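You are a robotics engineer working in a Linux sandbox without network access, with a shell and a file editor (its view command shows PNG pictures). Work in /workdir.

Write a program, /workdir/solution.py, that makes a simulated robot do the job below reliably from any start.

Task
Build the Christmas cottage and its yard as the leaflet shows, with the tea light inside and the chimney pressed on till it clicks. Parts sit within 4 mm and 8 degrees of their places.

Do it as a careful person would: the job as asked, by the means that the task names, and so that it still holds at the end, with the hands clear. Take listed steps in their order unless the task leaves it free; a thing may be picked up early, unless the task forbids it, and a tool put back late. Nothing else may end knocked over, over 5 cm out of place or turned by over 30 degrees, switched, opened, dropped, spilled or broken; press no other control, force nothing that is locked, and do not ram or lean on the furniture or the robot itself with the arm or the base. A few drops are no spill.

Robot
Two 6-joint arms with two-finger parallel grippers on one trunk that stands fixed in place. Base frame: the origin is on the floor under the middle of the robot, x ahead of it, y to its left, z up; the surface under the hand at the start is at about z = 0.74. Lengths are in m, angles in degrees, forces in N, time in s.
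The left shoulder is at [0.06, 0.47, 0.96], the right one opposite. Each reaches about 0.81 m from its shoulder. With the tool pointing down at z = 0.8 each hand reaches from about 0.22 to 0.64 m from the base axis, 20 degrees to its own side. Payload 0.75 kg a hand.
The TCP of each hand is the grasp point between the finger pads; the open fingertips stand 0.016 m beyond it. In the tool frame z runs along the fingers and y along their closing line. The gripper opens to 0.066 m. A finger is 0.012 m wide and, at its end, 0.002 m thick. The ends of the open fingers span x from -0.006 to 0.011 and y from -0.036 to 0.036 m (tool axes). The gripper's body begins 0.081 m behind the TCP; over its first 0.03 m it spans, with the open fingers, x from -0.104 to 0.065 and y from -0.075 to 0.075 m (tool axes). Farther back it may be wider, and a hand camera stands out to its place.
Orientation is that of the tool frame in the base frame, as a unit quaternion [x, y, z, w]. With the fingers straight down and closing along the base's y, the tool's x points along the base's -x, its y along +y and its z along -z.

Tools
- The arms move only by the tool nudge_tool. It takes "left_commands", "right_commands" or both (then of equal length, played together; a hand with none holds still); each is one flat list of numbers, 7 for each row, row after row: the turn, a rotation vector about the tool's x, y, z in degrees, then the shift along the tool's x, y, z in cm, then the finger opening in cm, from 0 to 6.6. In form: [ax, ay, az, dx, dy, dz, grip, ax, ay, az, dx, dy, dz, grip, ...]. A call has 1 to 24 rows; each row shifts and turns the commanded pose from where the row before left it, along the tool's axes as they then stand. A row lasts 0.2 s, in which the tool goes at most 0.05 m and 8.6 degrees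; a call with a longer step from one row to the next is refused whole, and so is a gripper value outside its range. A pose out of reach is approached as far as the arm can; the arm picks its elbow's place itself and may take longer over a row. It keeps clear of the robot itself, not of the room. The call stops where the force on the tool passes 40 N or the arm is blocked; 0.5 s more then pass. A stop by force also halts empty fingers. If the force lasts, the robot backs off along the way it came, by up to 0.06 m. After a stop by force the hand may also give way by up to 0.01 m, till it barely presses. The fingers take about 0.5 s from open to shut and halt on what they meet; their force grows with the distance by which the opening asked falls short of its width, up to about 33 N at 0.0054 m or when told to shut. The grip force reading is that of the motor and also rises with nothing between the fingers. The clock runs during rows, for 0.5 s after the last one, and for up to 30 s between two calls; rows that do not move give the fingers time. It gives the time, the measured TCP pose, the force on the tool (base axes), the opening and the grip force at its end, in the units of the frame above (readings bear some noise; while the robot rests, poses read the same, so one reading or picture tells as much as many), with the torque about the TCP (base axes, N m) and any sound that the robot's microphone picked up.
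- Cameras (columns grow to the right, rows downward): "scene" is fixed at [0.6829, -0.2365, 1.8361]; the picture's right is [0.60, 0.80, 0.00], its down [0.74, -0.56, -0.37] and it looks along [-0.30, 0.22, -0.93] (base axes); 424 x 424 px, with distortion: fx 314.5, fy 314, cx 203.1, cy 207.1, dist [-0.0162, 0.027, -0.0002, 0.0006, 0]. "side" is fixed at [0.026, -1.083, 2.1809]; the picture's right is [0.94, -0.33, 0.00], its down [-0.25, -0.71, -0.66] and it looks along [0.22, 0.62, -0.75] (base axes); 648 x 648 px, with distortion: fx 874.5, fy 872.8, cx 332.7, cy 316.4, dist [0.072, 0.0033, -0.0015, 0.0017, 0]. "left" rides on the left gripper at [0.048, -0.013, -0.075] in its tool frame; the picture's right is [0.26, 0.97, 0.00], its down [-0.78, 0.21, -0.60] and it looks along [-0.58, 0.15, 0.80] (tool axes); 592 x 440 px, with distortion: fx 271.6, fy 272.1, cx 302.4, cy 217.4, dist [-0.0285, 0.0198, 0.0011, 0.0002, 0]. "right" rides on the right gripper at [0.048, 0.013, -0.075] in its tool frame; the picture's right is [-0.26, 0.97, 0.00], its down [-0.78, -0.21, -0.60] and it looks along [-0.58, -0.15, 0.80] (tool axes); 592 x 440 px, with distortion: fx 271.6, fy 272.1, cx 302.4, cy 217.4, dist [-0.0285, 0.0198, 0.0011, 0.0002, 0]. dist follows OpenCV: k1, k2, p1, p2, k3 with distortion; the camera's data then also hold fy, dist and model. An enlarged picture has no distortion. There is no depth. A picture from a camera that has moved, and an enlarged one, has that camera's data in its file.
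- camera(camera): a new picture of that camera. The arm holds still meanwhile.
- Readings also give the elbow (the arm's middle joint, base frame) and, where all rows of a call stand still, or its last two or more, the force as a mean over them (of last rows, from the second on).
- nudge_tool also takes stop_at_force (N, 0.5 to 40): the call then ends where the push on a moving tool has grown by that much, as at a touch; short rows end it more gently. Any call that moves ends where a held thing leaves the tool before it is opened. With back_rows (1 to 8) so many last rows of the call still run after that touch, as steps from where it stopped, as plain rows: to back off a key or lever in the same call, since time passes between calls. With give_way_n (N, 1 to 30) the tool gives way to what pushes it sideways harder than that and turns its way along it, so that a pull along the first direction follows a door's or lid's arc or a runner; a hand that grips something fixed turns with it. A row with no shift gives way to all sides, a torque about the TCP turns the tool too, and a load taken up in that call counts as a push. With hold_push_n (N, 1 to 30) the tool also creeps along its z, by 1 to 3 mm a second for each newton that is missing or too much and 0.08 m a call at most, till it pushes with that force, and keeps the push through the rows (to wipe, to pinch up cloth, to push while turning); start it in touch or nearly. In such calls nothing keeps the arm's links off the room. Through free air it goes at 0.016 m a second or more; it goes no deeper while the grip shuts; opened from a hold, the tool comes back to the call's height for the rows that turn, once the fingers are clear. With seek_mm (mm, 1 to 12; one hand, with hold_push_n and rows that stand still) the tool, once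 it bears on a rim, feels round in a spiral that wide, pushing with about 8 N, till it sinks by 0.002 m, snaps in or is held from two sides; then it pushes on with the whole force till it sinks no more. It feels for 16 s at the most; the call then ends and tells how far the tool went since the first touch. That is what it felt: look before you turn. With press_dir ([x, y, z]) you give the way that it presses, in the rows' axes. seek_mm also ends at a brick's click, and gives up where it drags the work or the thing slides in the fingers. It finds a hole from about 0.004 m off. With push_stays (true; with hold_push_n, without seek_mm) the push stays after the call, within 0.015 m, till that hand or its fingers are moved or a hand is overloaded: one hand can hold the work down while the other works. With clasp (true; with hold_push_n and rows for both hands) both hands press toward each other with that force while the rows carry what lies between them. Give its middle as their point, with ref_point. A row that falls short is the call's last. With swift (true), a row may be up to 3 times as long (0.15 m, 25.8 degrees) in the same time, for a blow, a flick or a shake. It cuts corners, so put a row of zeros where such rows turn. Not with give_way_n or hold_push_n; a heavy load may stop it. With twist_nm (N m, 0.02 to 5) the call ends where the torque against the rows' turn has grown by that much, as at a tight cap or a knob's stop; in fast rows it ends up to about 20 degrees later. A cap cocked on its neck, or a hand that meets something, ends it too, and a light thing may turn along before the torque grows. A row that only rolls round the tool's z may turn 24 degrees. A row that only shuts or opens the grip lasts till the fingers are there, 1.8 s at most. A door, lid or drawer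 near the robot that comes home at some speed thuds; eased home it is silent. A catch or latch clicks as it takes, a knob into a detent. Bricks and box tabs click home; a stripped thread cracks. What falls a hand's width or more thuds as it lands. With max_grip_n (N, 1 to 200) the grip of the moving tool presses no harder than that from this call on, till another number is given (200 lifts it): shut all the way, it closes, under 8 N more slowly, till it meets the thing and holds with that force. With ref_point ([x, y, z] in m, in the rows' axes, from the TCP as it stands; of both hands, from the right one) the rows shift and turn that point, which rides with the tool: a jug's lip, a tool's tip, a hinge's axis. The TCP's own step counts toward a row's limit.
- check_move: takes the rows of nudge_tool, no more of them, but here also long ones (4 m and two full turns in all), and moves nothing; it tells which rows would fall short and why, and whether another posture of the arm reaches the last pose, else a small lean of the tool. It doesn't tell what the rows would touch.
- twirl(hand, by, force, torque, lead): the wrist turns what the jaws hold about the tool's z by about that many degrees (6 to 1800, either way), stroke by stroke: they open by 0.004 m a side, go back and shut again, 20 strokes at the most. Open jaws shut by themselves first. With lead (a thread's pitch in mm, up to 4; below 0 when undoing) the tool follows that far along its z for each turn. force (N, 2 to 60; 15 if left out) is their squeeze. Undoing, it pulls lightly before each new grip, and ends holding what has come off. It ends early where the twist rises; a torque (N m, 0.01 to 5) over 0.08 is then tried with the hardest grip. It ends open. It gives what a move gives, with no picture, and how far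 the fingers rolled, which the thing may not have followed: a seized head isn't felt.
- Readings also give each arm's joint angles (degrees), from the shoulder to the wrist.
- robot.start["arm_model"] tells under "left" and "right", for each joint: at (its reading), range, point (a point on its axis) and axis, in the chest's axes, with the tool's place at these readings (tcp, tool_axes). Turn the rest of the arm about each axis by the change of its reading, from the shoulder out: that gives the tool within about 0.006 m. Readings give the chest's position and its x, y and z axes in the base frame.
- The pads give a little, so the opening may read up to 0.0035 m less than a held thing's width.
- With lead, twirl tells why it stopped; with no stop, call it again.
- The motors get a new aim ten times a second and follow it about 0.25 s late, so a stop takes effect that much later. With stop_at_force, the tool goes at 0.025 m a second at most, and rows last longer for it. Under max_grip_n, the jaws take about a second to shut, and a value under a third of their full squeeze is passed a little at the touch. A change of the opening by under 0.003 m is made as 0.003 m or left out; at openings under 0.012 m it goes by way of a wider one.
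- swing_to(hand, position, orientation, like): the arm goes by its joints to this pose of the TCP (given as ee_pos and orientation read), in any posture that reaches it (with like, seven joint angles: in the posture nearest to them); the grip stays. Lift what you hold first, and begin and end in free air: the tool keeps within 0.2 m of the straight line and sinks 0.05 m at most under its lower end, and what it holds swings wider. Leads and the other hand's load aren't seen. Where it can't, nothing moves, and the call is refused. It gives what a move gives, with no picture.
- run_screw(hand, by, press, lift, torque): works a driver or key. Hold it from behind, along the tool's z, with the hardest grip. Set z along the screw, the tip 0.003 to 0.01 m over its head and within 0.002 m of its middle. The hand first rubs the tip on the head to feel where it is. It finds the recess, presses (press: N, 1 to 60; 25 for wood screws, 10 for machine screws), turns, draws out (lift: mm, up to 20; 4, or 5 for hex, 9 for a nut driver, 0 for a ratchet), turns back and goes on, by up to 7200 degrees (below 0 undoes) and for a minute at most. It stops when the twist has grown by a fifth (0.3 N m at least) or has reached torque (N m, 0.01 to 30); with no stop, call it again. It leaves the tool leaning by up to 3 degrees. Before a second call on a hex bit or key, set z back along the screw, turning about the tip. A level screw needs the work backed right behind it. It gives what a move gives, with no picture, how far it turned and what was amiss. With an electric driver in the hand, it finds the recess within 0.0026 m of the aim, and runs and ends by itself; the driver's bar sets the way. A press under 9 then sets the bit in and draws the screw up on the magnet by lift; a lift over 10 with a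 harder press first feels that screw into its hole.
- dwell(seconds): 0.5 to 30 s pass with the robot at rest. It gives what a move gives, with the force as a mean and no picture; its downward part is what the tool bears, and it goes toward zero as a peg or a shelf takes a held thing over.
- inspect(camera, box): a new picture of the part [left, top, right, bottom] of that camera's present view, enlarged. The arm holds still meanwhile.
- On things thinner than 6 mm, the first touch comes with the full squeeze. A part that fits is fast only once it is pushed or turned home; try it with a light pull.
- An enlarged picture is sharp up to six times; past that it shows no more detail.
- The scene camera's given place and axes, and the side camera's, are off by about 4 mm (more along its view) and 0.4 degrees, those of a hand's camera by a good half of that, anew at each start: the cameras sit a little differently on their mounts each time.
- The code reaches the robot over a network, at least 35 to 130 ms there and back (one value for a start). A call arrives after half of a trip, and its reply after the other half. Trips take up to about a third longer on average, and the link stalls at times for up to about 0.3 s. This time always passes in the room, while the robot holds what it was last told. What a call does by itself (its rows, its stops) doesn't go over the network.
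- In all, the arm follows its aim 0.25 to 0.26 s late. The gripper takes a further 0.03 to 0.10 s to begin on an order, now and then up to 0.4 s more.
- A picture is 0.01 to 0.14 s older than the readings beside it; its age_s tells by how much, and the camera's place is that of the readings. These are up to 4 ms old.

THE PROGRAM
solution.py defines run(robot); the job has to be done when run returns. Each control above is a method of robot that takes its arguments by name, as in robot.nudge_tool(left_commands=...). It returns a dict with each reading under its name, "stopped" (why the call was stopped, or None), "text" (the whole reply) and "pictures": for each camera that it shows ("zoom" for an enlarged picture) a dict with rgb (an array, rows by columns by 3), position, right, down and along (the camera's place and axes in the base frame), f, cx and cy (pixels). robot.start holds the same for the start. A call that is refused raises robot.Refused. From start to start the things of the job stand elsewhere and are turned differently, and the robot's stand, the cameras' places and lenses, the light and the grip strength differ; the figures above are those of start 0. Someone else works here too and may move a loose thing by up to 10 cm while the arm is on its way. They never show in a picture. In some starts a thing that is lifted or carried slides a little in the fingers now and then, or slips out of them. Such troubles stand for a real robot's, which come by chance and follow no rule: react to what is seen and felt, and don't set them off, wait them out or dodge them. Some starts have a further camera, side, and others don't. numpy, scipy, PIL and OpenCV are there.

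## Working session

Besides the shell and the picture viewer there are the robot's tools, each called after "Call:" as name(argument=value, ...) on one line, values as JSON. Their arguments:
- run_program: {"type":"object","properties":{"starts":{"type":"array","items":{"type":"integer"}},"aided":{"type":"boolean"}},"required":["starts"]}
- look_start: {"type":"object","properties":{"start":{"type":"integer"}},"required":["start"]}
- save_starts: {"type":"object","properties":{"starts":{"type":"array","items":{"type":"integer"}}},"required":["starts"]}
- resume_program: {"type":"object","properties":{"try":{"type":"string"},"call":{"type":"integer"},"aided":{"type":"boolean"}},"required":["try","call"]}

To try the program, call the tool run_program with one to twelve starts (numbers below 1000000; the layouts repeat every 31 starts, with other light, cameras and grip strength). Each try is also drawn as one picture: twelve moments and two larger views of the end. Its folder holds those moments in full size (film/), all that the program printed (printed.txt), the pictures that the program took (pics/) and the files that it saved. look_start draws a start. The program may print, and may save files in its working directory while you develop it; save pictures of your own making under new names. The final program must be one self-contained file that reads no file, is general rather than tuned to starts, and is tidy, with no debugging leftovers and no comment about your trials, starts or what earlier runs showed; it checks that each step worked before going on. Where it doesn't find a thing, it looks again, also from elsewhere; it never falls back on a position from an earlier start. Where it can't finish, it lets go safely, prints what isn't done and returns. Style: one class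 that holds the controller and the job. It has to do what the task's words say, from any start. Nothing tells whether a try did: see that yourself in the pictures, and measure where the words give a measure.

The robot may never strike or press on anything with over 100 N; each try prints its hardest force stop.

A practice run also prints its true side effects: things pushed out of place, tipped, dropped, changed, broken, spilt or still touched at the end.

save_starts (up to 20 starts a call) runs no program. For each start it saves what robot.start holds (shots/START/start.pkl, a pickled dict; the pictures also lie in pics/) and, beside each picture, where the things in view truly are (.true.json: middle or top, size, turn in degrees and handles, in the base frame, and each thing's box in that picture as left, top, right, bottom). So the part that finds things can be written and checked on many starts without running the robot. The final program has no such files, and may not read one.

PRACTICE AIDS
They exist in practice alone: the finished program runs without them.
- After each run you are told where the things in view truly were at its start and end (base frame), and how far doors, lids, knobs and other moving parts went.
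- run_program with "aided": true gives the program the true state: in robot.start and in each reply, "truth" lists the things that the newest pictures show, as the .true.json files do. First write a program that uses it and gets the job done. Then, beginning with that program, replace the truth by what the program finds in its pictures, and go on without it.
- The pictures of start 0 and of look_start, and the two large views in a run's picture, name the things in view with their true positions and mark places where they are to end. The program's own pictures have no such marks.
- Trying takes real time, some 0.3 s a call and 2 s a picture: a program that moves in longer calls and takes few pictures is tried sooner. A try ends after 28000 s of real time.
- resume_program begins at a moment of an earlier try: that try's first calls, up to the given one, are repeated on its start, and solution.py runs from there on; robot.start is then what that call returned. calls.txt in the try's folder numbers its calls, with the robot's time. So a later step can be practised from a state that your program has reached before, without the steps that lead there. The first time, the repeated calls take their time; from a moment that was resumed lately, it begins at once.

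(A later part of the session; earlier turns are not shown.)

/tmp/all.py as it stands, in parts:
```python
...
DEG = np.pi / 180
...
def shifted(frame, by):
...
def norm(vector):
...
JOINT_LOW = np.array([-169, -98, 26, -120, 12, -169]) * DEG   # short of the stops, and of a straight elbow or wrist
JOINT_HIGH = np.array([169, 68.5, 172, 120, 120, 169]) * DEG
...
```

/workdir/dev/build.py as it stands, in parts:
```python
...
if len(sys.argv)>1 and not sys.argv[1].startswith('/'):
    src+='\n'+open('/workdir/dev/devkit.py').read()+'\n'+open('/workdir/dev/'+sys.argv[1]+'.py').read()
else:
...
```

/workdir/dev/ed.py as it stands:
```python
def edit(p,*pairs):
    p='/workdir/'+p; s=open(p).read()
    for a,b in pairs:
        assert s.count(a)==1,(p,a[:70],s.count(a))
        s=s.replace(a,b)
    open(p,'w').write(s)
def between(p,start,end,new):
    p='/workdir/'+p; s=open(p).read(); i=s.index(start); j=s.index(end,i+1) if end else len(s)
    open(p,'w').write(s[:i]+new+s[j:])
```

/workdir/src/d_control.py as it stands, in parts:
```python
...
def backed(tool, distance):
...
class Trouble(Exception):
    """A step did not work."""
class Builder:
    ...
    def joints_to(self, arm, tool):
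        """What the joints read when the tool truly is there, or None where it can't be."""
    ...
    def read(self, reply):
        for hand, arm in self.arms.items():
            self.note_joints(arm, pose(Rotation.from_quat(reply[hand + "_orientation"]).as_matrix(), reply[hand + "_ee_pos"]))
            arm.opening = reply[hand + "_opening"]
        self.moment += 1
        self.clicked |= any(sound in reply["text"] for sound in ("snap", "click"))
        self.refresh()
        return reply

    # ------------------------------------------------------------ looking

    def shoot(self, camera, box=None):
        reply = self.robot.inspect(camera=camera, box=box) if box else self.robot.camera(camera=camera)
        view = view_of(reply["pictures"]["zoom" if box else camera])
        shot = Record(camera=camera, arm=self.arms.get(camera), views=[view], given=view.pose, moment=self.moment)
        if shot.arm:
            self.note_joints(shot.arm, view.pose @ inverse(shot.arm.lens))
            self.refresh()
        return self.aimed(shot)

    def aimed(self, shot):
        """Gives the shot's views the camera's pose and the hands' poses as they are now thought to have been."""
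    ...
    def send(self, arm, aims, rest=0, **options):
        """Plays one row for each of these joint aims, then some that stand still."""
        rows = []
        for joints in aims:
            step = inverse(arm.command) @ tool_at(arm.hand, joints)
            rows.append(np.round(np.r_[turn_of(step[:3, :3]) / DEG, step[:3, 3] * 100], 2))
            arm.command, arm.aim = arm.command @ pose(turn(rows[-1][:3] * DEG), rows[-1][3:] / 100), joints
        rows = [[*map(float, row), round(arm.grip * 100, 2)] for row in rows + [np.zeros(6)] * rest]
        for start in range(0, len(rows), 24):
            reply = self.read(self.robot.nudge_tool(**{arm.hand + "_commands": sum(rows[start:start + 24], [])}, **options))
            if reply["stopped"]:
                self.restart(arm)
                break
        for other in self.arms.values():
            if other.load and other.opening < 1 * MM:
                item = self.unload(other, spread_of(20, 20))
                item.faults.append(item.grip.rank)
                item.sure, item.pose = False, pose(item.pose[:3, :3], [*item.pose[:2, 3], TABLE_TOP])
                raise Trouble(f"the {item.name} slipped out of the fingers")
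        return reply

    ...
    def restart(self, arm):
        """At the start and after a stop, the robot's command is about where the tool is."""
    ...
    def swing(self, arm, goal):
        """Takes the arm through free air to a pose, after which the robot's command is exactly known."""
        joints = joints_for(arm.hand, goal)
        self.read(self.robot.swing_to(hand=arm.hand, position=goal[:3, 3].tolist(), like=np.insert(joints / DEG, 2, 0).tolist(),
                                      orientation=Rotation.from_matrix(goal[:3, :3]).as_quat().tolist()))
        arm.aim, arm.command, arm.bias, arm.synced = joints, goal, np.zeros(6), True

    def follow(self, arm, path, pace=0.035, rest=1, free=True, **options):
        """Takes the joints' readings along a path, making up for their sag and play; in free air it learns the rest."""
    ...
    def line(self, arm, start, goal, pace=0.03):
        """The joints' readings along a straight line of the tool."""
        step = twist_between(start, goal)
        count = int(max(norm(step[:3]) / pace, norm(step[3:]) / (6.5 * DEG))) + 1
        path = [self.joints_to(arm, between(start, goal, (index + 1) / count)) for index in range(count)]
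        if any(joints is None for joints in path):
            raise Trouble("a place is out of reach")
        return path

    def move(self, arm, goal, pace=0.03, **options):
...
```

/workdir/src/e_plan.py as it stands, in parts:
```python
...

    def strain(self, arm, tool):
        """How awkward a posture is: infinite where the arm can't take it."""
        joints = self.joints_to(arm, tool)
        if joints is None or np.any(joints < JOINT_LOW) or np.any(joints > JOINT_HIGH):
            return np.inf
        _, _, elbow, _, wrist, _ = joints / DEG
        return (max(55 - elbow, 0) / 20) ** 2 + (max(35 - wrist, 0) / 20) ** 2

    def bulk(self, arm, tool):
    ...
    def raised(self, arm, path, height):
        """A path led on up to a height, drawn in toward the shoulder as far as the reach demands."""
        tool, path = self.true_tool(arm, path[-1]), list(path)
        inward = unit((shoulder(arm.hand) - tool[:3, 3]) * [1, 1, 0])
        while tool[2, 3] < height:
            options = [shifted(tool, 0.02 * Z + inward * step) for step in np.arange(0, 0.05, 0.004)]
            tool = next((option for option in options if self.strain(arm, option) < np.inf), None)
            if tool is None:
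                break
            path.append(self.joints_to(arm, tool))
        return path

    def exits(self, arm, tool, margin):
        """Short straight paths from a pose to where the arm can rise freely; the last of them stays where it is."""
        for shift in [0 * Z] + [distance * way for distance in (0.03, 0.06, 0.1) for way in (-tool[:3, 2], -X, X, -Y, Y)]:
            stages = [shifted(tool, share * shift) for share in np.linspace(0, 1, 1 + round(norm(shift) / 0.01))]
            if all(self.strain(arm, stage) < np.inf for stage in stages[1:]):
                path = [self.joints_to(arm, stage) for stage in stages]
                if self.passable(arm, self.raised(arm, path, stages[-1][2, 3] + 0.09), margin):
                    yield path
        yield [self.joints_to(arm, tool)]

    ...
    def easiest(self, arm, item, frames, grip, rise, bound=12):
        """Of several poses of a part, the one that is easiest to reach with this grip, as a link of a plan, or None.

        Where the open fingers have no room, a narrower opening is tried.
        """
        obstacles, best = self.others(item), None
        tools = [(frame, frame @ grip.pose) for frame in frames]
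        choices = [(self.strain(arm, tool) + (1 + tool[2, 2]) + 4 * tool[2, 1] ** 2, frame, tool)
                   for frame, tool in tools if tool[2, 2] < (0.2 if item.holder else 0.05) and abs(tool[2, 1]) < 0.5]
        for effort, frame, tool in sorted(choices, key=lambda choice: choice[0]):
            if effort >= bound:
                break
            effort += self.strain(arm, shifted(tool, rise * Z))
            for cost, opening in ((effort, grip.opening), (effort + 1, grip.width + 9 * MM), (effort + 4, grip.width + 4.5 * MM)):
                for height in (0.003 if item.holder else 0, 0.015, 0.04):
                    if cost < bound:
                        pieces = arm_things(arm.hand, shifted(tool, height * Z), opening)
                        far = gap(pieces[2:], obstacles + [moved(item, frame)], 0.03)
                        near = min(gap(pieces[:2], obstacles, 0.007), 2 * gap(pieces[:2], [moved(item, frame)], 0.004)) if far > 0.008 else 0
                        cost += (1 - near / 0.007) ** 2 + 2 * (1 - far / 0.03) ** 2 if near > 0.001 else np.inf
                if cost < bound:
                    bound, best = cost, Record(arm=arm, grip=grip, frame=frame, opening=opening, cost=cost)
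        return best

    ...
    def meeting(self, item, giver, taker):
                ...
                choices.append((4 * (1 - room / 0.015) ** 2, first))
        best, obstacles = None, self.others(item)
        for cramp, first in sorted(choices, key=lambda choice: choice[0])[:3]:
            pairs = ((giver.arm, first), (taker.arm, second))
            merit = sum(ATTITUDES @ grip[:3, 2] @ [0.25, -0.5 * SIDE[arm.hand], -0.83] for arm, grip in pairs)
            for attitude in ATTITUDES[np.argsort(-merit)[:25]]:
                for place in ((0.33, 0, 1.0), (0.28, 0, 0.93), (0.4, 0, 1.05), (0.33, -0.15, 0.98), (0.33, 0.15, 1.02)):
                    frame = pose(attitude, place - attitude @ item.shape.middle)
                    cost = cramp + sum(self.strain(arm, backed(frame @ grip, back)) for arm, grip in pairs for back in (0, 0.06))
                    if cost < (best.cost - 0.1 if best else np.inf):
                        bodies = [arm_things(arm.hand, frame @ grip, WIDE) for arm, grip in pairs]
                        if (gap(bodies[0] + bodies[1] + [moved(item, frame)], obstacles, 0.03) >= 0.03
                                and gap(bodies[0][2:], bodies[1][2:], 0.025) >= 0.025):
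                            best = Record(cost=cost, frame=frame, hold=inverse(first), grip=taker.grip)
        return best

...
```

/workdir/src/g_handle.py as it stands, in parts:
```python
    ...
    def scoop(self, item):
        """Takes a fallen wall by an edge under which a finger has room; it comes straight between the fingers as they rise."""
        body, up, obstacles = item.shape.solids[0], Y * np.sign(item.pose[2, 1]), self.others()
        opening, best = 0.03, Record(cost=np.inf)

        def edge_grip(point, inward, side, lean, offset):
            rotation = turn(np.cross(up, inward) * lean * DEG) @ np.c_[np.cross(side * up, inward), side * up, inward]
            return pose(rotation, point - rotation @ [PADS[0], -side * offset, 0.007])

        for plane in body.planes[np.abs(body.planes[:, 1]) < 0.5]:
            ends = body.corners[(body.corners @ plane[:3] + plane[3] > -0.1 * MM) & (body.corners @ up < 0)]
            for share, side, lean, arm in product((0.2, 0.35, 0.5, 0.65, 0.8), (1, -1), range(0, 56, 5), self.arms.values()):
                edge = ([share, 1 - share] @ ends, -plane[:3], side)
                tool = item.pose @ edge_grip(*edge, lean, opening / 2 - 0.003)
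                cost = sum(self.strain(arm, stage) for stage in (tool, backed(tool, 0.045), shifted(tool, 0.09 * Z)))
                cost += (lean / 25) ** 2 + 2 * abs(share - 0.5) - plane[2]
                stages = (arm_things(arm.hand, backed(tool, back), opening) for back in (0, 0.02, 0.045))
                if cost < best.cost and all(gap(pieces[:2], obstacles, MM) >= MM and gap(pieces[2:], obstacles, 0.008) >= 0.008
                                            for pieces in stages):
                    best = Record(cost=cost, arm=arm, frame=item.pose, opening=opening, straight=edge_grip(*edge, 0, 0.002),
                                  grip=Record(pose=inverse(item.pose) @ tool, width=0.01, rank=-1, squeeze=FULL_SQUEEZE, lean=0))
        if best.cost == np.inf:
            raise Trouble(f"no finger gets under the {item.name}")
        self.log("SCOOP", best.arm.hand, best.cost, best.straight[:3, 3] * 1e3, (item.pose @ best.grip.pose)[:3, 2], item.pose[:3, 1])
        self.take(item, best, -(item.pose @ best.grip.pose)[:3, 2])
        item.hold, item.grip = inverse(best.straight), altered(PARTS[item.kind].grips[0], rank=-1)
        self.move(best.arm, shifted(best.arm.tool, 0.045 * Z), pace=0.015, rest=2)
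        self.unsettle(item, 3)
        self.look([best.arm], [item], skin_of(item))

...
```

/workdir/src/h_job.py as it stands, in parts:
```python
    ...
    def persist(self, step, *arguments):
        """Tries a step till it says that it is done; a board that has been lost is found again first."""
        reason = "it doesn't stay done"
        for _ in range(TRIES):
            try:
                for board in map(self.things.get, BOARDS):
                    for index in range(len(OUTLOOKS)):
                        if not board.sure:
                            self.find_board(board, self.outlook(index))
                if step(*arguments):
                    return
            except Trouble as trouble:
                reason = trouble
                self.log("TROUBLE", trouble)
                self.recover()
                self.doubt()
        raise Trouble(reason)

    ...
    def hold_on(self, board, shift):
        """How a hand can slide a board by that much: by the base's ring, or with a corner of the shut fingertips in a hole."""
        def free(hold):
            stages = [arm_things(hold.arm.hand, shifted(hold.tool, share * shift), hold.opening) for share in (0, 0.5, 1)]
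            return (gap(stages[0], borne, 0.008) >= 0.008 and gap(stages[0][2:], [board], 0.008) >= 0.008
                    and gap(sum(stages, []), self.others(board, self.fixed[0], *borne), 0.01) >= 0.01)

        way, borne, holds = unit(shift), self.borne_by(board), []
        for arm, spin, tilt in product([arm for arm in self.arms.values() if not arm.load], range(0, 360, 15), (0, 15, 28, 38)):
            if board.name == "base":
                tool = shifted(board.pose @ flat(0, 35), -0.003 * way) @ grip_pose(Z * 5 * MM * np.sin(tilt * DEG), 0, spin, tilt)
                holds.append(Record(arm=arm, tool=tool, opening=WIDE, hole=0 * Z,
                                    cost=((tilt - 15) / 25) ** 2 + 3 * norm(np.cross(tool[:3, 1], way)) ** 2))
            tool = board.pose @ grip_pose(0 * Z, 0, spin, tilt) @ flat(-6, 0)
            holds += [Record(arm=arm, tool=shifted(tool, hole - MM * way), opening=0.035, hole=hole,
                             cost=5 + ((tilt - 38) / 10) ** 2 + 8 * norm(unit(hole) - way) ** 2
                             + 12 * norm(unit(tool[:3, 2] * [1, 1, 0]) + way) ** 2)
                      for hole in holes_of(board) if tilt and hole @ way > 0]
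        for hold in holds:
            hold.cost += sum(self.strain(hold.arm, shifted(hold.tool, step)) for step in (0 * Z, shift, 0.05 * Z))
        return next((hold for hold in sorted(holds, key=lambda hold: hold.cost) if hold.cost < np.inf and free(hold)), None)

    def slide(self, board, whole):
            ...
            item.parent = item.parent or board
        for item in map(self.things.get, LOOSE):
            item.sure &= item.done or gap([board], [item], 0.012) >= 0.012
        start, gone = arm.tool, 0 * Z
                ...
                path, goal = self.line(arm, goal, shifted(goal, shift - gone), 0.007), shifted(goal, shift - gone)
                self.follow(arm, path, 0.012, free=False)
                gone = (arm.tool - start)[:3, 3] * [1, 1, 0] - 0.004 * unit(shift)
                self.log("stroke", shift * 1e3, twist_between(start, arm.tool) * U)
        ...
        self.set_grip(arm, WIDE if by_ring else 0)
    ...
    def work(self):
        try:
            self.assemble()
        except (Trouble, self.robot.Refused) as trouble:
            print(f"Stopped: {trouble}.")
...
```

```bash
cd /workdir && cat > /tmp/e.py <<'E'
import sys; sys.path.insert(0,'/workdir/dev')
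from ed import *
edit('src/d_control.py',
('''    # ------------------------------------------------------------ looking

    def shoot(self, camera, box=None):
        reply = self.robot.inspect(camera=camera, box=box) if box else self.robot.camera(camera=camera)
''','''    def ask(self, control, arm=None, **arguments):
        """Calls one of the robot's controls; `arm` is the one that it moves, if any."""
        try:
            return control(**arguments)
        except self.robot.Refused as refusal:
            if arm:
                self.restart(arm)
            raise Trouble(f"the robot refused: {refusal}") from refusal

    # ------------------------------------------------------------ looking

    def shoot(self, camera, box=None):
        reply = self.ask(self.robot.inspect, camera=camera, box=box) if box else self.ask(self.robot.camera, camera=camera)
'''),
('''reply = self.read(self.robot.nudge_tool(**{arm.hand + "_commands": sum(rows[start:start + 24], [])}, **options))''',
 '''options[arm.hand + "_commands"] = sum(rows[start:start + 24], [])
            reply = self.read(self.ask(self.robot.nudge_tool, arm, **options))'''),
('''        self.read(self.robot.swing_to(hand=arm.hand, position=goal[:3, 3].tolist(), like=np.insert(joints / DEG, 2, 0).tolist(),
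                                      orientation=Rotation.from_matrix(goal[:3, :3]).as_quat().tolist()))
''','''        self.read(self.ask(self.robot.swing_to, arm, hand=arm.hand, like=np.insert(joints / DEG, 2, 0).tolist(),
                           position=goal[:3, 3].tolist(), orientation=Rotation.from_matrix(goal[:3, :3]).as_quat().tolist()))
'''),
('''        path = [self.joints_to(arm, between(start, goal, (index + 1) / count)) for index in range(count)]
        if any(joints is None for joints in path):
            raise Trouble("a place is out of reach")
        return path
''','''        path = [self.joints_to(arm, between(start, goal, index / count)) for index in range(count + 1)]
        if any(joints is None for joints in path) or np.abs(np.diff(path, axis=0)).max() > 60 * DEG:
            raise Trouble("a place is out of reach")
        return path[1:]
'''))
edit('src/e_plan.py',
('''    def strain(self, arm, tool):
        """How awkward a posture is: infinite where the arm can't take it."""
        joints = self.joints_to(arm, tool)
        if joints is None or np.any(joints < JOINT_LOW) or np.any(joints > JOINT_HIGH):
            return np.inf
        _, _, elbow, _, wrist, _ = joints / DEG
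        return (max(55 - elbow, 0) / 20) ** 2 + (max(35 - wrist, 0) / 20) ** 2
''','''    def strain(self, arm, *tools):
        """How awkward some postures are: infinite where the arm can't take them, or not one after the other."""
        total, last = 0, None
        for joints in (self.joints_to(arm, tool) for tool in tools):
            if joints is None or np.any(joints < JOINT_LOW) or np.any(joints > JOINT_HIGH):
                return np.inf
            _, _, elbow, _, wrist, roll = joints / DEG
            if last is not None and abs(roll - last) > 90:
                return np.inf
            total, last = total + (max(55 - elbow, 0) / 20) ** 2 + (max(35 - wrist, 0) / 20) ** 2, roll
        return total
'''),
('if self.strain(arm, option) < np.inf), None)','if self.strain(arm, option) < np.inf\n                         and norm(self.joints_to(arm, option) - path[-1]) < 2), None)'),
('if all(self.strain(arm, stage) < np.inf for stage in stages[1:]):','if self.strain(arm, *stages[1:]) < np.inf:'),
('effort += self.strain(arm, shifted(tool, rise * Z))','effort += self.strain(arm, tool, shifted(tool, rise * Z)) - self.strain(arm, tool)'),
('sum(self.strain(arm, backed(frame @ grip, back)) for arm, grip in pairs for back in (0, 0.06))','sum(self.strain(arm, frame @ grip, backed(frame @ grip, 0.06)) for arm, grip in pairs)'))
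edit('src/g_handle.py',
('sum(self.strain(arm, stage) for stage in (tool, backed(tool, 0.045), shifted(tool, 0.09 * Z)))','self.strain(arm, backed(tool, 0.045), tool, shifted(tool, 0.09 * Z))'))
edit('src/h_job.py',
('sum(self.strain(hold.arm, shifted(hold.tool, step)) for step in (0 * Z, shift, 0.05 * Z))','self.strain(hold.arm, shifted(hold.tool, 0.05 * Z), hold.tool, shifted(hold.tool, shift))'),
('''        except (Trouble, self.robot.Refused) as trouble:''','''        except Trouble as trouble:'''),
('''                self.follow(arm, path, 0.012, free=False)
                gone =''','''                if self.follow(arm, path, 0.012, free=False)["stopped"]:
                    break
                gone ='''))
E
python /tmp/e.py; grep -n "===== door wall" -A 400 runs/042_start9/log.txt | grep -v "see#\|doubt\|seek#" | cut -c1-150 | sed 's/the force on the tool passed its limit//; s/(the readings.*//' | head -14; grep -n "stopped in.*force" runs/042_start9/log.txt | sed 's/the force on the tool passed its limit//; s/(the readings.*one.\]//; s/reply ..stopped in//' | cut -c1-110 | head -20
```

```text
539:[925 1525s] ===== door wall 1692s real
540-[925 1525s] PLAN door wall 0.1s start left 0/r0 0.00 end left 0/r0 0.02  = 0.2
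542-[933 1543s] closed door wall 3.00 4.00 [-1.05  0.    0.27  0.    0.18 -0.  ]
543-[936 1548s] NOT held: DROP
544-[938 1550s] TROUBLE the door wall slipped out of the fingers
548-[947 1562s] PIN#255 door wall False [350.83 373.78 775.  ] tilt 1 0.45/1.22/0.33 0.23/0.88/0.17 0.18/0.39/0.19 0.14/0.38/0.25 0.10/0.32/0.20 0.35/
554-[963 1586s] PIN#261 door wall True [275.1  281.39 762.11] tilt 89 0.68/8.68/0.96 0.25/3.55/0.73 0.18/2.63/0.13 0.10/1.10/0.39 0.14/0.55/0.14 0.35/
555-[963 1586s] PLAN door wall 2.1s none
556-[963 1586s] drag rack [397.85 360.54 757.93] [16.3  11.04 -0.  ]
557-[963 1586s] TROUBLE no finger gets under the door wall
559-[963 1586s] PLAN door wall 2.0s none
560-[963 1586s] drag rack [397.85 360.54 757.93] [16.3  11.04 -0.  ]
561-[963 1586s] TROUBLE no finger gets under the door wall
563-[963 1586s] PLAN door wall 2.1s none
227:[448 801s]    row 4 (left hand):  at 70 N  [2.1, 0.8, 1.8] [1.2, 0.9, -0.1]
229:[449 802s]    row 7 (left hand):  at 44 N  [-4.6, 2.2, 2.7] [0.1, 0.7, -0.3]
236:[462 827s]    row 3 (left hand):  at 48 N  [-0.2, -0.8, -0.5] [0.2, 0.3, 0.0]
244:[476 854s]    row 3 (left hand):  at 84 N  [-1.4, -1.7, 0.6] [0.1, 0.1, -0.2]
246:[477 856s]    row 3 (left hand):  at 56 N  [1.5, 2.4, 7.6] [0.3, -0.6, 0.7]
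253:[488 869s]    row 3 (left hand):  at 49 N  [-0.5, -1.5, 7.6] [1.0, 0.4, 0.0]
255:[489 870s]    row 3 (left hand):  at 53 N  [1.1, 1.4, 9.0] [0.0, -0.7, 0.1]
272:[524 941s]    row 3 (left hand):  at 57 N  [0.6, -3.4, 1.5] [1.1, 0.2, 0.1]
274:[525 942s]    row 4 (left hand):  at 53 N  [5.8, 5.1, 5.7] [-0.2, 1.0, 0.6]
281:[536 955s]    row 3 (left hand):  at 61 N  [2.7, -0.2, 3.6] [0.1, 0.3, 0.3]
283:[537 956s]    row 4 (left hand):  at 49 N  [0.4, -0.3, 4.3] [-0.3, 0.5, 0.6]
290:[548 970s]    row 3 (left hand):  at 85 N  [-0.8, -3.3, 0.0] [0.6, 0.9, 0.0]
292:[549 971s]    row 4 (left hand):  at 58 N  [-1.0, 0.0, 14.6] [-0.7, 0.3, -0.2]
299:[560 984s]    row 3 (left hand):  at 49 N  [-2.0, -0.9, 16.4] [0.8, 0.8, -0.5]
301:[561 985s]    row 3 (left hand):  at 62 N  [1.5, -0.3, 14.2] [0.6, -0.4, -0.1]
308:[572 998s]    row 3 (left hand):  at 73 N  [-1.5, -2.7, 1.1] [0.3, 0.2, -0.2]
310:[573 999s]    row 4 (left hand):  at 49 N  [0.2, 0.5, 5.4] [-0.5, 0.8, 0.6]
328:[604 1075s]    row 3 (left hand):  at 51 N  [2.1, 0.0, 8.3] [0.6, -0.1, -0.2]
330:[605 1076s]    row 4 (left hand):  at 48 N  [0.0, 0.3, 5.9] [0.3, 0.0, 0.1]
```

```bash
cd /workdir; ls; wc -l src/*; cat dev/build.py | head -80
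```

```text
bak
dev
pics
runs
shots
solution.py
src
src_old
start0
v
   143 src/a_geom.py
   260 src/b_shapes.py
   343 src/c_vision.py
   490 src/d_control.py
   323 src/e_plan.py
   278 src/f_find.py
   296 src/g_handle.py
   343 src/h_job.py
  2476 total
import sys,glob,ast
src=''.join(open(f).read()+'\n'*(f.split('/')[-1][0] in 'efg') for f in sorted(glob.glob('/workdir/src/*.py')))
out='/workdir/solution.py'
if len(sys.argv)>1 and not sys.argv[1].startswith('/'):
    src+='\n'+open('/workdir/dev/devkit.py').read()+'\n'+open('/workdir/dev/'+sys.argv[1]+'.py').read()
else:
    if len(sys.argv)>1: out=sys.argv[1]
    drop={k for n in ast.walk(ast.parse(src)) if isinstance(n,ast.Expr) and isinstance(n.value,ast.Call) and ast.unparse(n.value.func) in('self.log','self.note') for k in range(n.lineno,n.end_lineno+1)}
    src='\n'.join(l for k,l in enumerate(src.split('\n'),1) if k not in drop).rstrip()+'\n\n\ndef run(robot):\n    Builder(robot).work()\n'
open(out,'w').write(src.rstrip()+'\n')
compile(src,'solution.py','exec')
```

```bash
cd /workdir; cat src/h_job.py
```

```text
    # ------------------------------------------------------------ the job

    def seated(self, item, parent, spot, slack=3 * MM):
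        """Whether a part is in its place."""
        error = difference(item.kind, parent.pose @ spot, item.pose)
        return not item.holder and norm(error[:2]) < slack and abs(error[2]) < 3.5 * MM and norm(error[3:]) < 6 * DEG

    def plan_for(self, item, seat):
        return self.plan(item, ways_round(seat, PARTS[item.kind].turns), PARTS[item.kind].entry + 0.02)

    def plan_aside(self, item):
        """A plan that takes a part away from the base, to stand or lie there. A wall that lay flat could not be taken again."""
        if item.kind in PANELS and not item.holder:
            return None
        for around in ([0.45, -0.5], [0.45, -0.3], [0.4, 0.4], [0.3, -0.3], [0.3, 0.3]):
            for place in islice(self.free_places(item, np.array(around), 0.04), 1):
                level, goals = skin_of(moved(item, place))[:, 2].min(), ways_round(place, 12) * (item.kind in FLAT_FOOTED)
                for yaw in range(0, 360, 30) if item.kind not in ("tea light", "roof") else ():
                    for frame in ways_round(flat(0, 0, 0, yaw) @ pose(turn(X * (104 if "tree" in item.kind else 92) * DEG)), 4):
                        lying = moved(item, frame)
                        goals.append(shifted(frame, np.r_[(place[:3, 3] - middle_of(lying))[:2], level - skin_of(lying)[:, 2].min()]))
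                plan = self.plan(item, goals, 0.04, final=False)
                if plan:
                    return plan
        return None

    def bring(self, item, planner):
        """Gets a part into the hand that can take it to its goal, and gives the last link of the plan, if there is one."""
        for _ in range(8):
            plan = planner()
            racked = any(item is other for other in self.borne_by(self.things["rack"]))
            if racked and (not plan or abs(plan.start.grip.lean) > 5) and not self.draw_rack():
                self.locate(item)
                continue
            if not plan and (item.holder or item.kind not in PANELS or item.pose[2, 2] > 0.98):
                return None
            if not plan:
                self.scoop(item)
            elif not item.holder:
                self.take(item, plan.start)
            elif plan.meeting:
                self.hand_over(item, plan.meeting)
            elif not plan.stopover:
                return plan.end
            elif plan.board:
                self.fit_in(item, plan.board, plan.end)
            else:
                self.set_down(item, plan.end)
        raise Trouble(f"the {item.name} doesn't get into a useful grip")

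    def recover(self):
        """After some trouble: takes the hands up out of the work, and makes sure of the robot's command."""
        for arm in self.arms.values():
            if self.fast(arm.load):
                self.let_go(arm, arm.load.grip.opening, self.things["roof"])
            if gap(self.bulk(arm, arm.tool), self.others(arm.load), 0.015) < 0.015 or not arm.synced:
                path = self.raised(arm, next(self.exits(arm, arm.tool, 0.008)), arm.tool[2, 3] + 0.05)
                self.follow(arm, path[1:] or path, 0.015, free=False)
            if not arm.synced:
                self.swing(arm, tool_at(arm.hand, arm.joints))

    def persist(self, step, *arguments):
        """Tries a step till it says that it is done; a board that has been lost is found again first."""
        reason = "it doesn't stay done"
        for _ in range(TRIES):
            try:
                for board in map(self.things.get, BOARDS):
                    for index in range(len(OUTLOOKS)):
                        if not board.sure:
                            self.find_board(board, self.outlook(index))
                if step(*arguments):
                    return
            except Trouble as trouble:
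                reason = trouble
                self.log("TROUBLE", trouble)
                self.recover()
                self.doubt()
        raise Trouble(reason)

    def build(self, name, parent, spot):
        """Does one step of the leaflet; tells whether the part is now in its place.

        The roof, which no hole guides, is judged more strictly.
        """
        item, parent, slack = self.things[name], self.things[parent], (2 if name == "roof" else 3) * MM
        self.empty_hands(item)
        self.locate(parent)
        if self.fast(item):
            self.put(item, parent.pose @ spot, SEATED, parent)
            item.sure = True
        self.locate(item)
        if not self.seated(item, parent, spot, slack):
            if name == "roof" and self.clicked and self.seated(item, parent, spot, 0.015):
                self.slide_roof(item, parent, spot)
            elif link := self.bring(item, lambda: self.plan_for(item, parent.pose @ spot)):
                self.fit_in(item, parent, link)
            else:
                self.make_room(item, parent.pose @ spot)
        if name == "chimney" and not self.clicked and self.seated(item, parent, spot):
            self.press_home(item, parent)
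        item.done = self.seated(item, parent, spot, slack) and (name != "chimney" or self.clicked)
        if item.done:
            self.put(item, item.pose, SEATED, parent)
        return item.done

    def lay_aside(self, item):
        """Puts a part out of the way."""
        self.empty_hands(item)
        self.locate(item)
        self.log("ASIDE", item.name)
        link = self.bring(item, lambda: self.plan_aside(item))
        if not link:
            item.sure = bool(item.holder)
            raise Trouble(f"no grip gets hold of the {item.name}")
        self.set_down(item, link)
        return True

    def empty_hands(self, kept=None):
        """Puts down whatever else a hand still holds."""
        for arm in self.arms.values():
            if arm.load and arm.load is not kept:
                self.lay_aside(arm.load)
        return True

    def hindrances(self, item, seat):
        """As few loose neighbours of a part or of its seat as have to go for it to be taken there."""
        others = [other for other in map(self.things.get, ("snowman", "lamp") + LOOSE)
                  if not (item.holder or other is item or other.done) and gap([other], [item, moved(item, seat)], 0.2) < 0.2]
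        frames, needed = [other.pose for other in others], []
        for other in others:
            other.pose = NOWHERE
        for other, frame in zip(others, frames) if others and self.plan_for(item, seat) else ():
            other.pose = frame
            if not self.plan_for(item, seat):
                other.pose = NOWHERE
                needed.append(other)
        for other, frame in zip(others, frames):
            other.pose = frame
        return needed

    def within_reach(self, item, seat, shift):
        """Whether a hand could set a part into its seat, were the base slid by that much."""
        kind, members = PARTS[item.kind], self.family(self.things["base"])
        for member in members:
            member.pose = shifted(member.pose, shift)
        result = any(self.easiest(arm, item, ways_round(shifted(seat, shift), kind.turns), grip, kind.entry + 0.02)
                     for grip in kind.grips for arm in self.arms.values())
        for member in members:
            member.pose = shifted(member.pose, -shift)
        return result

    def make_room(self, item, seat):
        """For a part that can't be taken to its seat: slides the base, or lays aside what hinders, or else the part itself."""
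        shift = self.best_shift(BOARDS[1:] + LOOSE, lambda shift: all(
            self.within_reach(item, seat, shift + [0.008, miss, 0]) for miss in (0.012, -0.012)))
        if norm(shift) <= 0.05 * self.within_reach(item, seat, 0 * Z) or not self.slide(self.things["base"], shift):
            self.lay_aside(next(filter(self.plan_aside, self.hindrances(item, seat)), item))

    def hemmed_in(self, shift):
        """The loose parts that the cottage would put out of reach before their turn, were the base slid by that much."""
        base, room, items = self.things["base"], self.fixed, []
        home, base.pose = base.pose, shifted(base.pose, shift)
        seats, built = {"base": base.pose}, []
        for name, parent, spot in STEPS:
            item, seats[name] = self.things[name], seats[parent] @ spot
            if name in LOOSE[1:] and gap([item], built + [base], 0.1) < 0.1:
                self.fixed = room + built
                plan = self.plan_for(item, seats[name])
                if not plan or plan.start.cost > 5:
                    items.append(item)
            built.append(thing(item.kind, seats[name]))
        self.fixed, base.pose = room, home
        return items

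    def borne_by(self, board):
        """The things that stand on a board, or lie well within its edges."""
        return [item for item in self.things.values() if item is not board and not item.holder and (
            item.parent is board or np.all(np.abs(carry(inverse(board.pose), middle_of(item)))[:2] < board.shape.highs[0, :2] - 0.02))]

    def in_the_way(self, board, shift, names):
        """Those of these things that a board would come too near, were it slid by that much."""
        swept, borne = [moved(board, shifted(board.pose, share * shift)) for share in (1, 0.75, 0.5, 0.25)], self.borne_by(board)
        return (item for item in self.others(*borne) if item.name in names
                and gap(swept, [item], 0.012) < np.clip(gap([board], [item], 0.012) - 2 * MM, -5 * MM, 0.01))

    def best_shift(self, names, useful=lambda shift: True):
        """The useful shift that takes the base past these things, as near as can be to where both hands reach all of it."""
        base, table = self.things["base"], self.fixed[0].shape.solids[0]
        near = table.low[0] - 0.005 - holes_of(base)[:, 0].min()  # pressing on a seat must not tip the base over the edge
        ideal = np.array([max(near, 0.375), 0.04, base.pose[2, 3]]) - base.pose[:3, 3]
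        steps = sorted(lattice((0.01 * X, 20), (0.01 * Y, 12)), key=lambda step: (step[0] < 0, norm(step * [1.5, 1, 1])))
        free = (ideal + step for step in steps if step[0] > -0.035 and not any(self.in_the_way(base, ideal + step, names)))
        return next(filter(useful, free), 0 * Z)

    def clear_way(self):
        """Lays aside the loose parts that lean on the base, keep it from being slid, or would be hemmed in by it."""
        loose = [self.things[name] for name in LOOSE]
        for item in loose[1:]:
            with suppress(Trouble):
                self.locate(item)
        shift, free = self.best_shift(BOARDS[1:] + LOOSE), self.best_shift(BOARDS[1:])
        shift = free if norm(free - shift) > 0.025 else shift * (norm(shift) > 0.025)
        leaning = [item for item in loose[1:] if gap([self.things["base"]], [item], 0.003) < 0.003]
        for item in {item.name: item for item in (*leaning, *self.in_the_way(self.things["base"], shift, LOOSE), *self.hemmed_in(shift))}.values():
            if self.plan_aside(item):
                with suppress(Trouble):
                    self.persist(self.lay_aside, item)

    def hold_on(self, board, shift):
        """How a hand can slide a board by that much: by the base's ring, or with a corner of the shut fingertips in a hole."""
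        def free(hold):
            stages = [arm_things(hold.arm.hand, shifted(hold.tool, share * shift), hold.opening) for share in (0, 0.5, 1)]
            return (gap(stages[0], borne, 0.008) >= 0.008 and gap(stages[0][2:], [board], 0.008) >= 0.008
                    and gap(sum(stages, []), self.others(board, self.fixed[0], *borne), 0.01) >= 0.01)

        way, borne, holds = unit(shift), self.borne_by(board), []
        for arm, spin, tilt in product([arm for arm in self.arms.values() if not arm.load], range(0, 360, 15), (0, 15, 28, 38)):
            if board.name == "base":
                tool = shifted(board.pose @ flat(0, 35), -0.003 * way) @ grip_pose(Z * 5 * MM * np.sin(tilt * DEG), 0, spin, tilt)
                holds.append(Record(arm=arm, tool=tool, opening=WIDE, hole=0 * Z,
                                    cost=((tilt - 15) / 25) ** 2 + 3 * norm(np.cross(tool[:3, 1], way)) ** 2))
            tool = board.pose @ grip_pose(0 * Z, 0, spin, tilt) @ flat(-6, 0)
            holds += [Record(arm=arm, tool=shifted(tool, hole - MM * way), opening=0.035, hole=hole,
                             cost=5 + ((tilt - 38) / 10) ** 2 + 8 * norm(unit(hole) - way) ** 2
                             + 12 * norm(unit(tool[:3, 2] * [1, 1, 0]) + way) ** 2)
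                      for hole in holes_of(board) if tilt and hole @ way > 0]
        for hold in holds:
            hold.cost += self.strain(hold.arm, shifted(hold.tool, 0.05 * Z), hold.tool, shifted(hold.tool, shift))
        return next((hold for hold in sorted(holds, key=lambda hold: hold.cost) if hold.cost < np.inf and free(hold)), None)

    def slide(self, board, whole):
        """Slides a board by one stroke of a shift; tells whether a hand could get at it."""
        self.log("drag", board.name, board.pose[:3, 3] * 1e3, whole * 1e3)
        for stroke in (0.07, 0.03):
            shift = whole / np.ceil(norm(whole) / stroke)
            if hold := self.hold_on(board, shift):
                break
        else:
            return False
        arm, within, by_ring = hold.arm, inverse(board.pose) @ hold.tool, not hold.hole.any()
        arm.grip = hold.opening
        self.travel(arm, shifted(hold.tool, 0.05 * Z), room=[hold.tool, shifted(hold.tool, shift)])
        self.confirm([arm], [board])
        arm.grip = WIDE if by_ring else 0
        for height, pace in ((0.015, 0.015), (0.005, 0.01), (-0.001, 0.005)):
            self.move(arm, shifted(board.pose @ within, height * Z), pace, free=height > 0)
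        if by_ring:
            self.set_grip(arm, 0, max_grip_n=25)
        else:
            self.press(arm, arm.aim, TOW_FORCE, 0 * Z)
            self.log("TOW", arm.hand, hold.cost, hold.tool[:3, 2], hold.hole * 1e3, twist_between(board.pose @ within, arm.tool) * U)
        for item in self.borne_by(board):
            item.parent = item.parent or board
        for item in map(self.things.get, LOOSE):
            item.sure &= item.done or gap([board], [item], 0.012) >= 0.012
        start, gone = arm.tool, 0 * Z
        goal = shifted(start, -(0.003 if by_ring else TOW_FORCE / 460) * Z)
        for _ in range(2):                                    # a second pull makes up for the arm's giving way
            if norm(shift - gone) > 0.004 and (arm.opening > 0.04 or not by_ring):
                path, goal = self.line(arm, goal, shifted(goal, shift - gone), 0.007), shifted(goal, shift - gone)
                if self.follow(arm, path, 0.012, free=False)["stopped"]:
                    break
                gone = (arm.tool - start)[:3, 3] * [1, 1, 0] - 0.004 * unit(shift)
                self.log("stroke", shift * 1e3, twist_between(start, arm.tool) * U)
        veer = np.cross(hold.hole, gone) / (hold.hole @ hold.hole + 0.3 * board.shape.radius ** 2)
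        self.relocate(board, twisted(board.pose, np.r_[gone - np.cross(veer, hold.hole), veer] * [1, 1, 0, 0, 0, 1]), ROUGHLY)
        self.set_grip(arm, WIDE if by_ring else 0)
        self.move(arm, shifted(arm.tool, 0.015 * Z), pace=0.01, free=False)
        arm.grip = hold.opening
        self.move(arm, shifted(arm.tool, 0.05 * Z), rest=2)
        self.confirm([arm], [board])
        return True

    def draw_base(self, slack=0.025):
        """Slides the base a stroke toward where both hands reach all of it; tells whether there is no more to do."""
        shift = self.best_shift(BOARDS[1:] + LOOSE)
        return norm(shift) < slack or not self.slide(self.things["base"], shift)

    def draw_rack(self):
        """Slides the rack a stroke nearer, but never far from its place; tells whether there is no more to do."""
        rack = self.things["rack"]
        if self.rack_home is None:
            self.rack_home = rack.pose
        shift = (self.rack_home @ flat(-12, -39) - rack.pose)[:3, 3] * [1, 1, 0]
        return norm(shift) < 0.008 or any(self.in_the_way(rack, shift, BOARDS[:2] + LOOSE)) or not self.slide(rack, shift)

    def review(self):
        """Looks the whole work over from both sides, and notes which parts don't show in their places."""
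        base, shares = self.things["base"], {}
        parts = self.family(base)[1:]
        for arm in self.arms.values():
            if self.watch_from(self.viewpoints(arm, self.family(base), base.pose[:3, 3] + 0.03 * Z, 0.3, elevation=50)):
                for item in parts:
                    self.unsettle(item, 1)
                for name, share in self.observe(self.enlarge(self.shoot(arm.hand), skin_of(base)), self.family(base)).items():
                    shares[name] = max(share, shares.get(name, 0))
        for name, parent, spot in STEPS:
            item = self.things[name]
            self.log("REVIEW", name, shares.get(name, -1.0), difference(item.kind, self.things[parent].pose @ spot, item.pose) * U)
            item.sure = shares.get(name, 1) > 0.4
            item.done = item.sure and self.seated(item, self.things[parent], spot)
        return True

    def assemble(self):
        self.survey()
        self.log("SURVEYED")
        for _ in range(3):
            self.clear_way()
            with suppress(Trouble):
                self.persist(self.draw_base)
        for _ in range(2):
            for due in accumulate(LEAFLET):
                for step in self.left_of(due):
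                    with suppress(Trouble):
                        self.persist(self.build, *step)
                for step in self.left_of(due):
                    self.persist(self.build, *step)
            self.persist(self.review)
            if not self.left_of(STEPS):
                break

    def left_of(self, steps):
        return [step for step in steps if step[0] not in self.things or not self.things[step[0]].done]

    def finish(self):
        """Puts down what the hands still hold, and takes them clear."""
        with suppress(Trouble):
            self.persist(self.empty_hands)
        for arm in self.arms.values():
            if arm.load:
                with suppress(Trouble):
                    self.release(arm)
        for arm in [*self.arms.values()] * 2:
            self.withdraw(arm)

    def work(self):
        try:
            self.assemble()
        except Trouble as trouble:
            print(f"Stopped: {trouble}.")
        self.finish()
        missing = [name for name, _, _ in self.left_of(STEPS)]
        print(f"Not in place: {', '.join(missing)}." if missing else "The cottage and its yard are built.")
```

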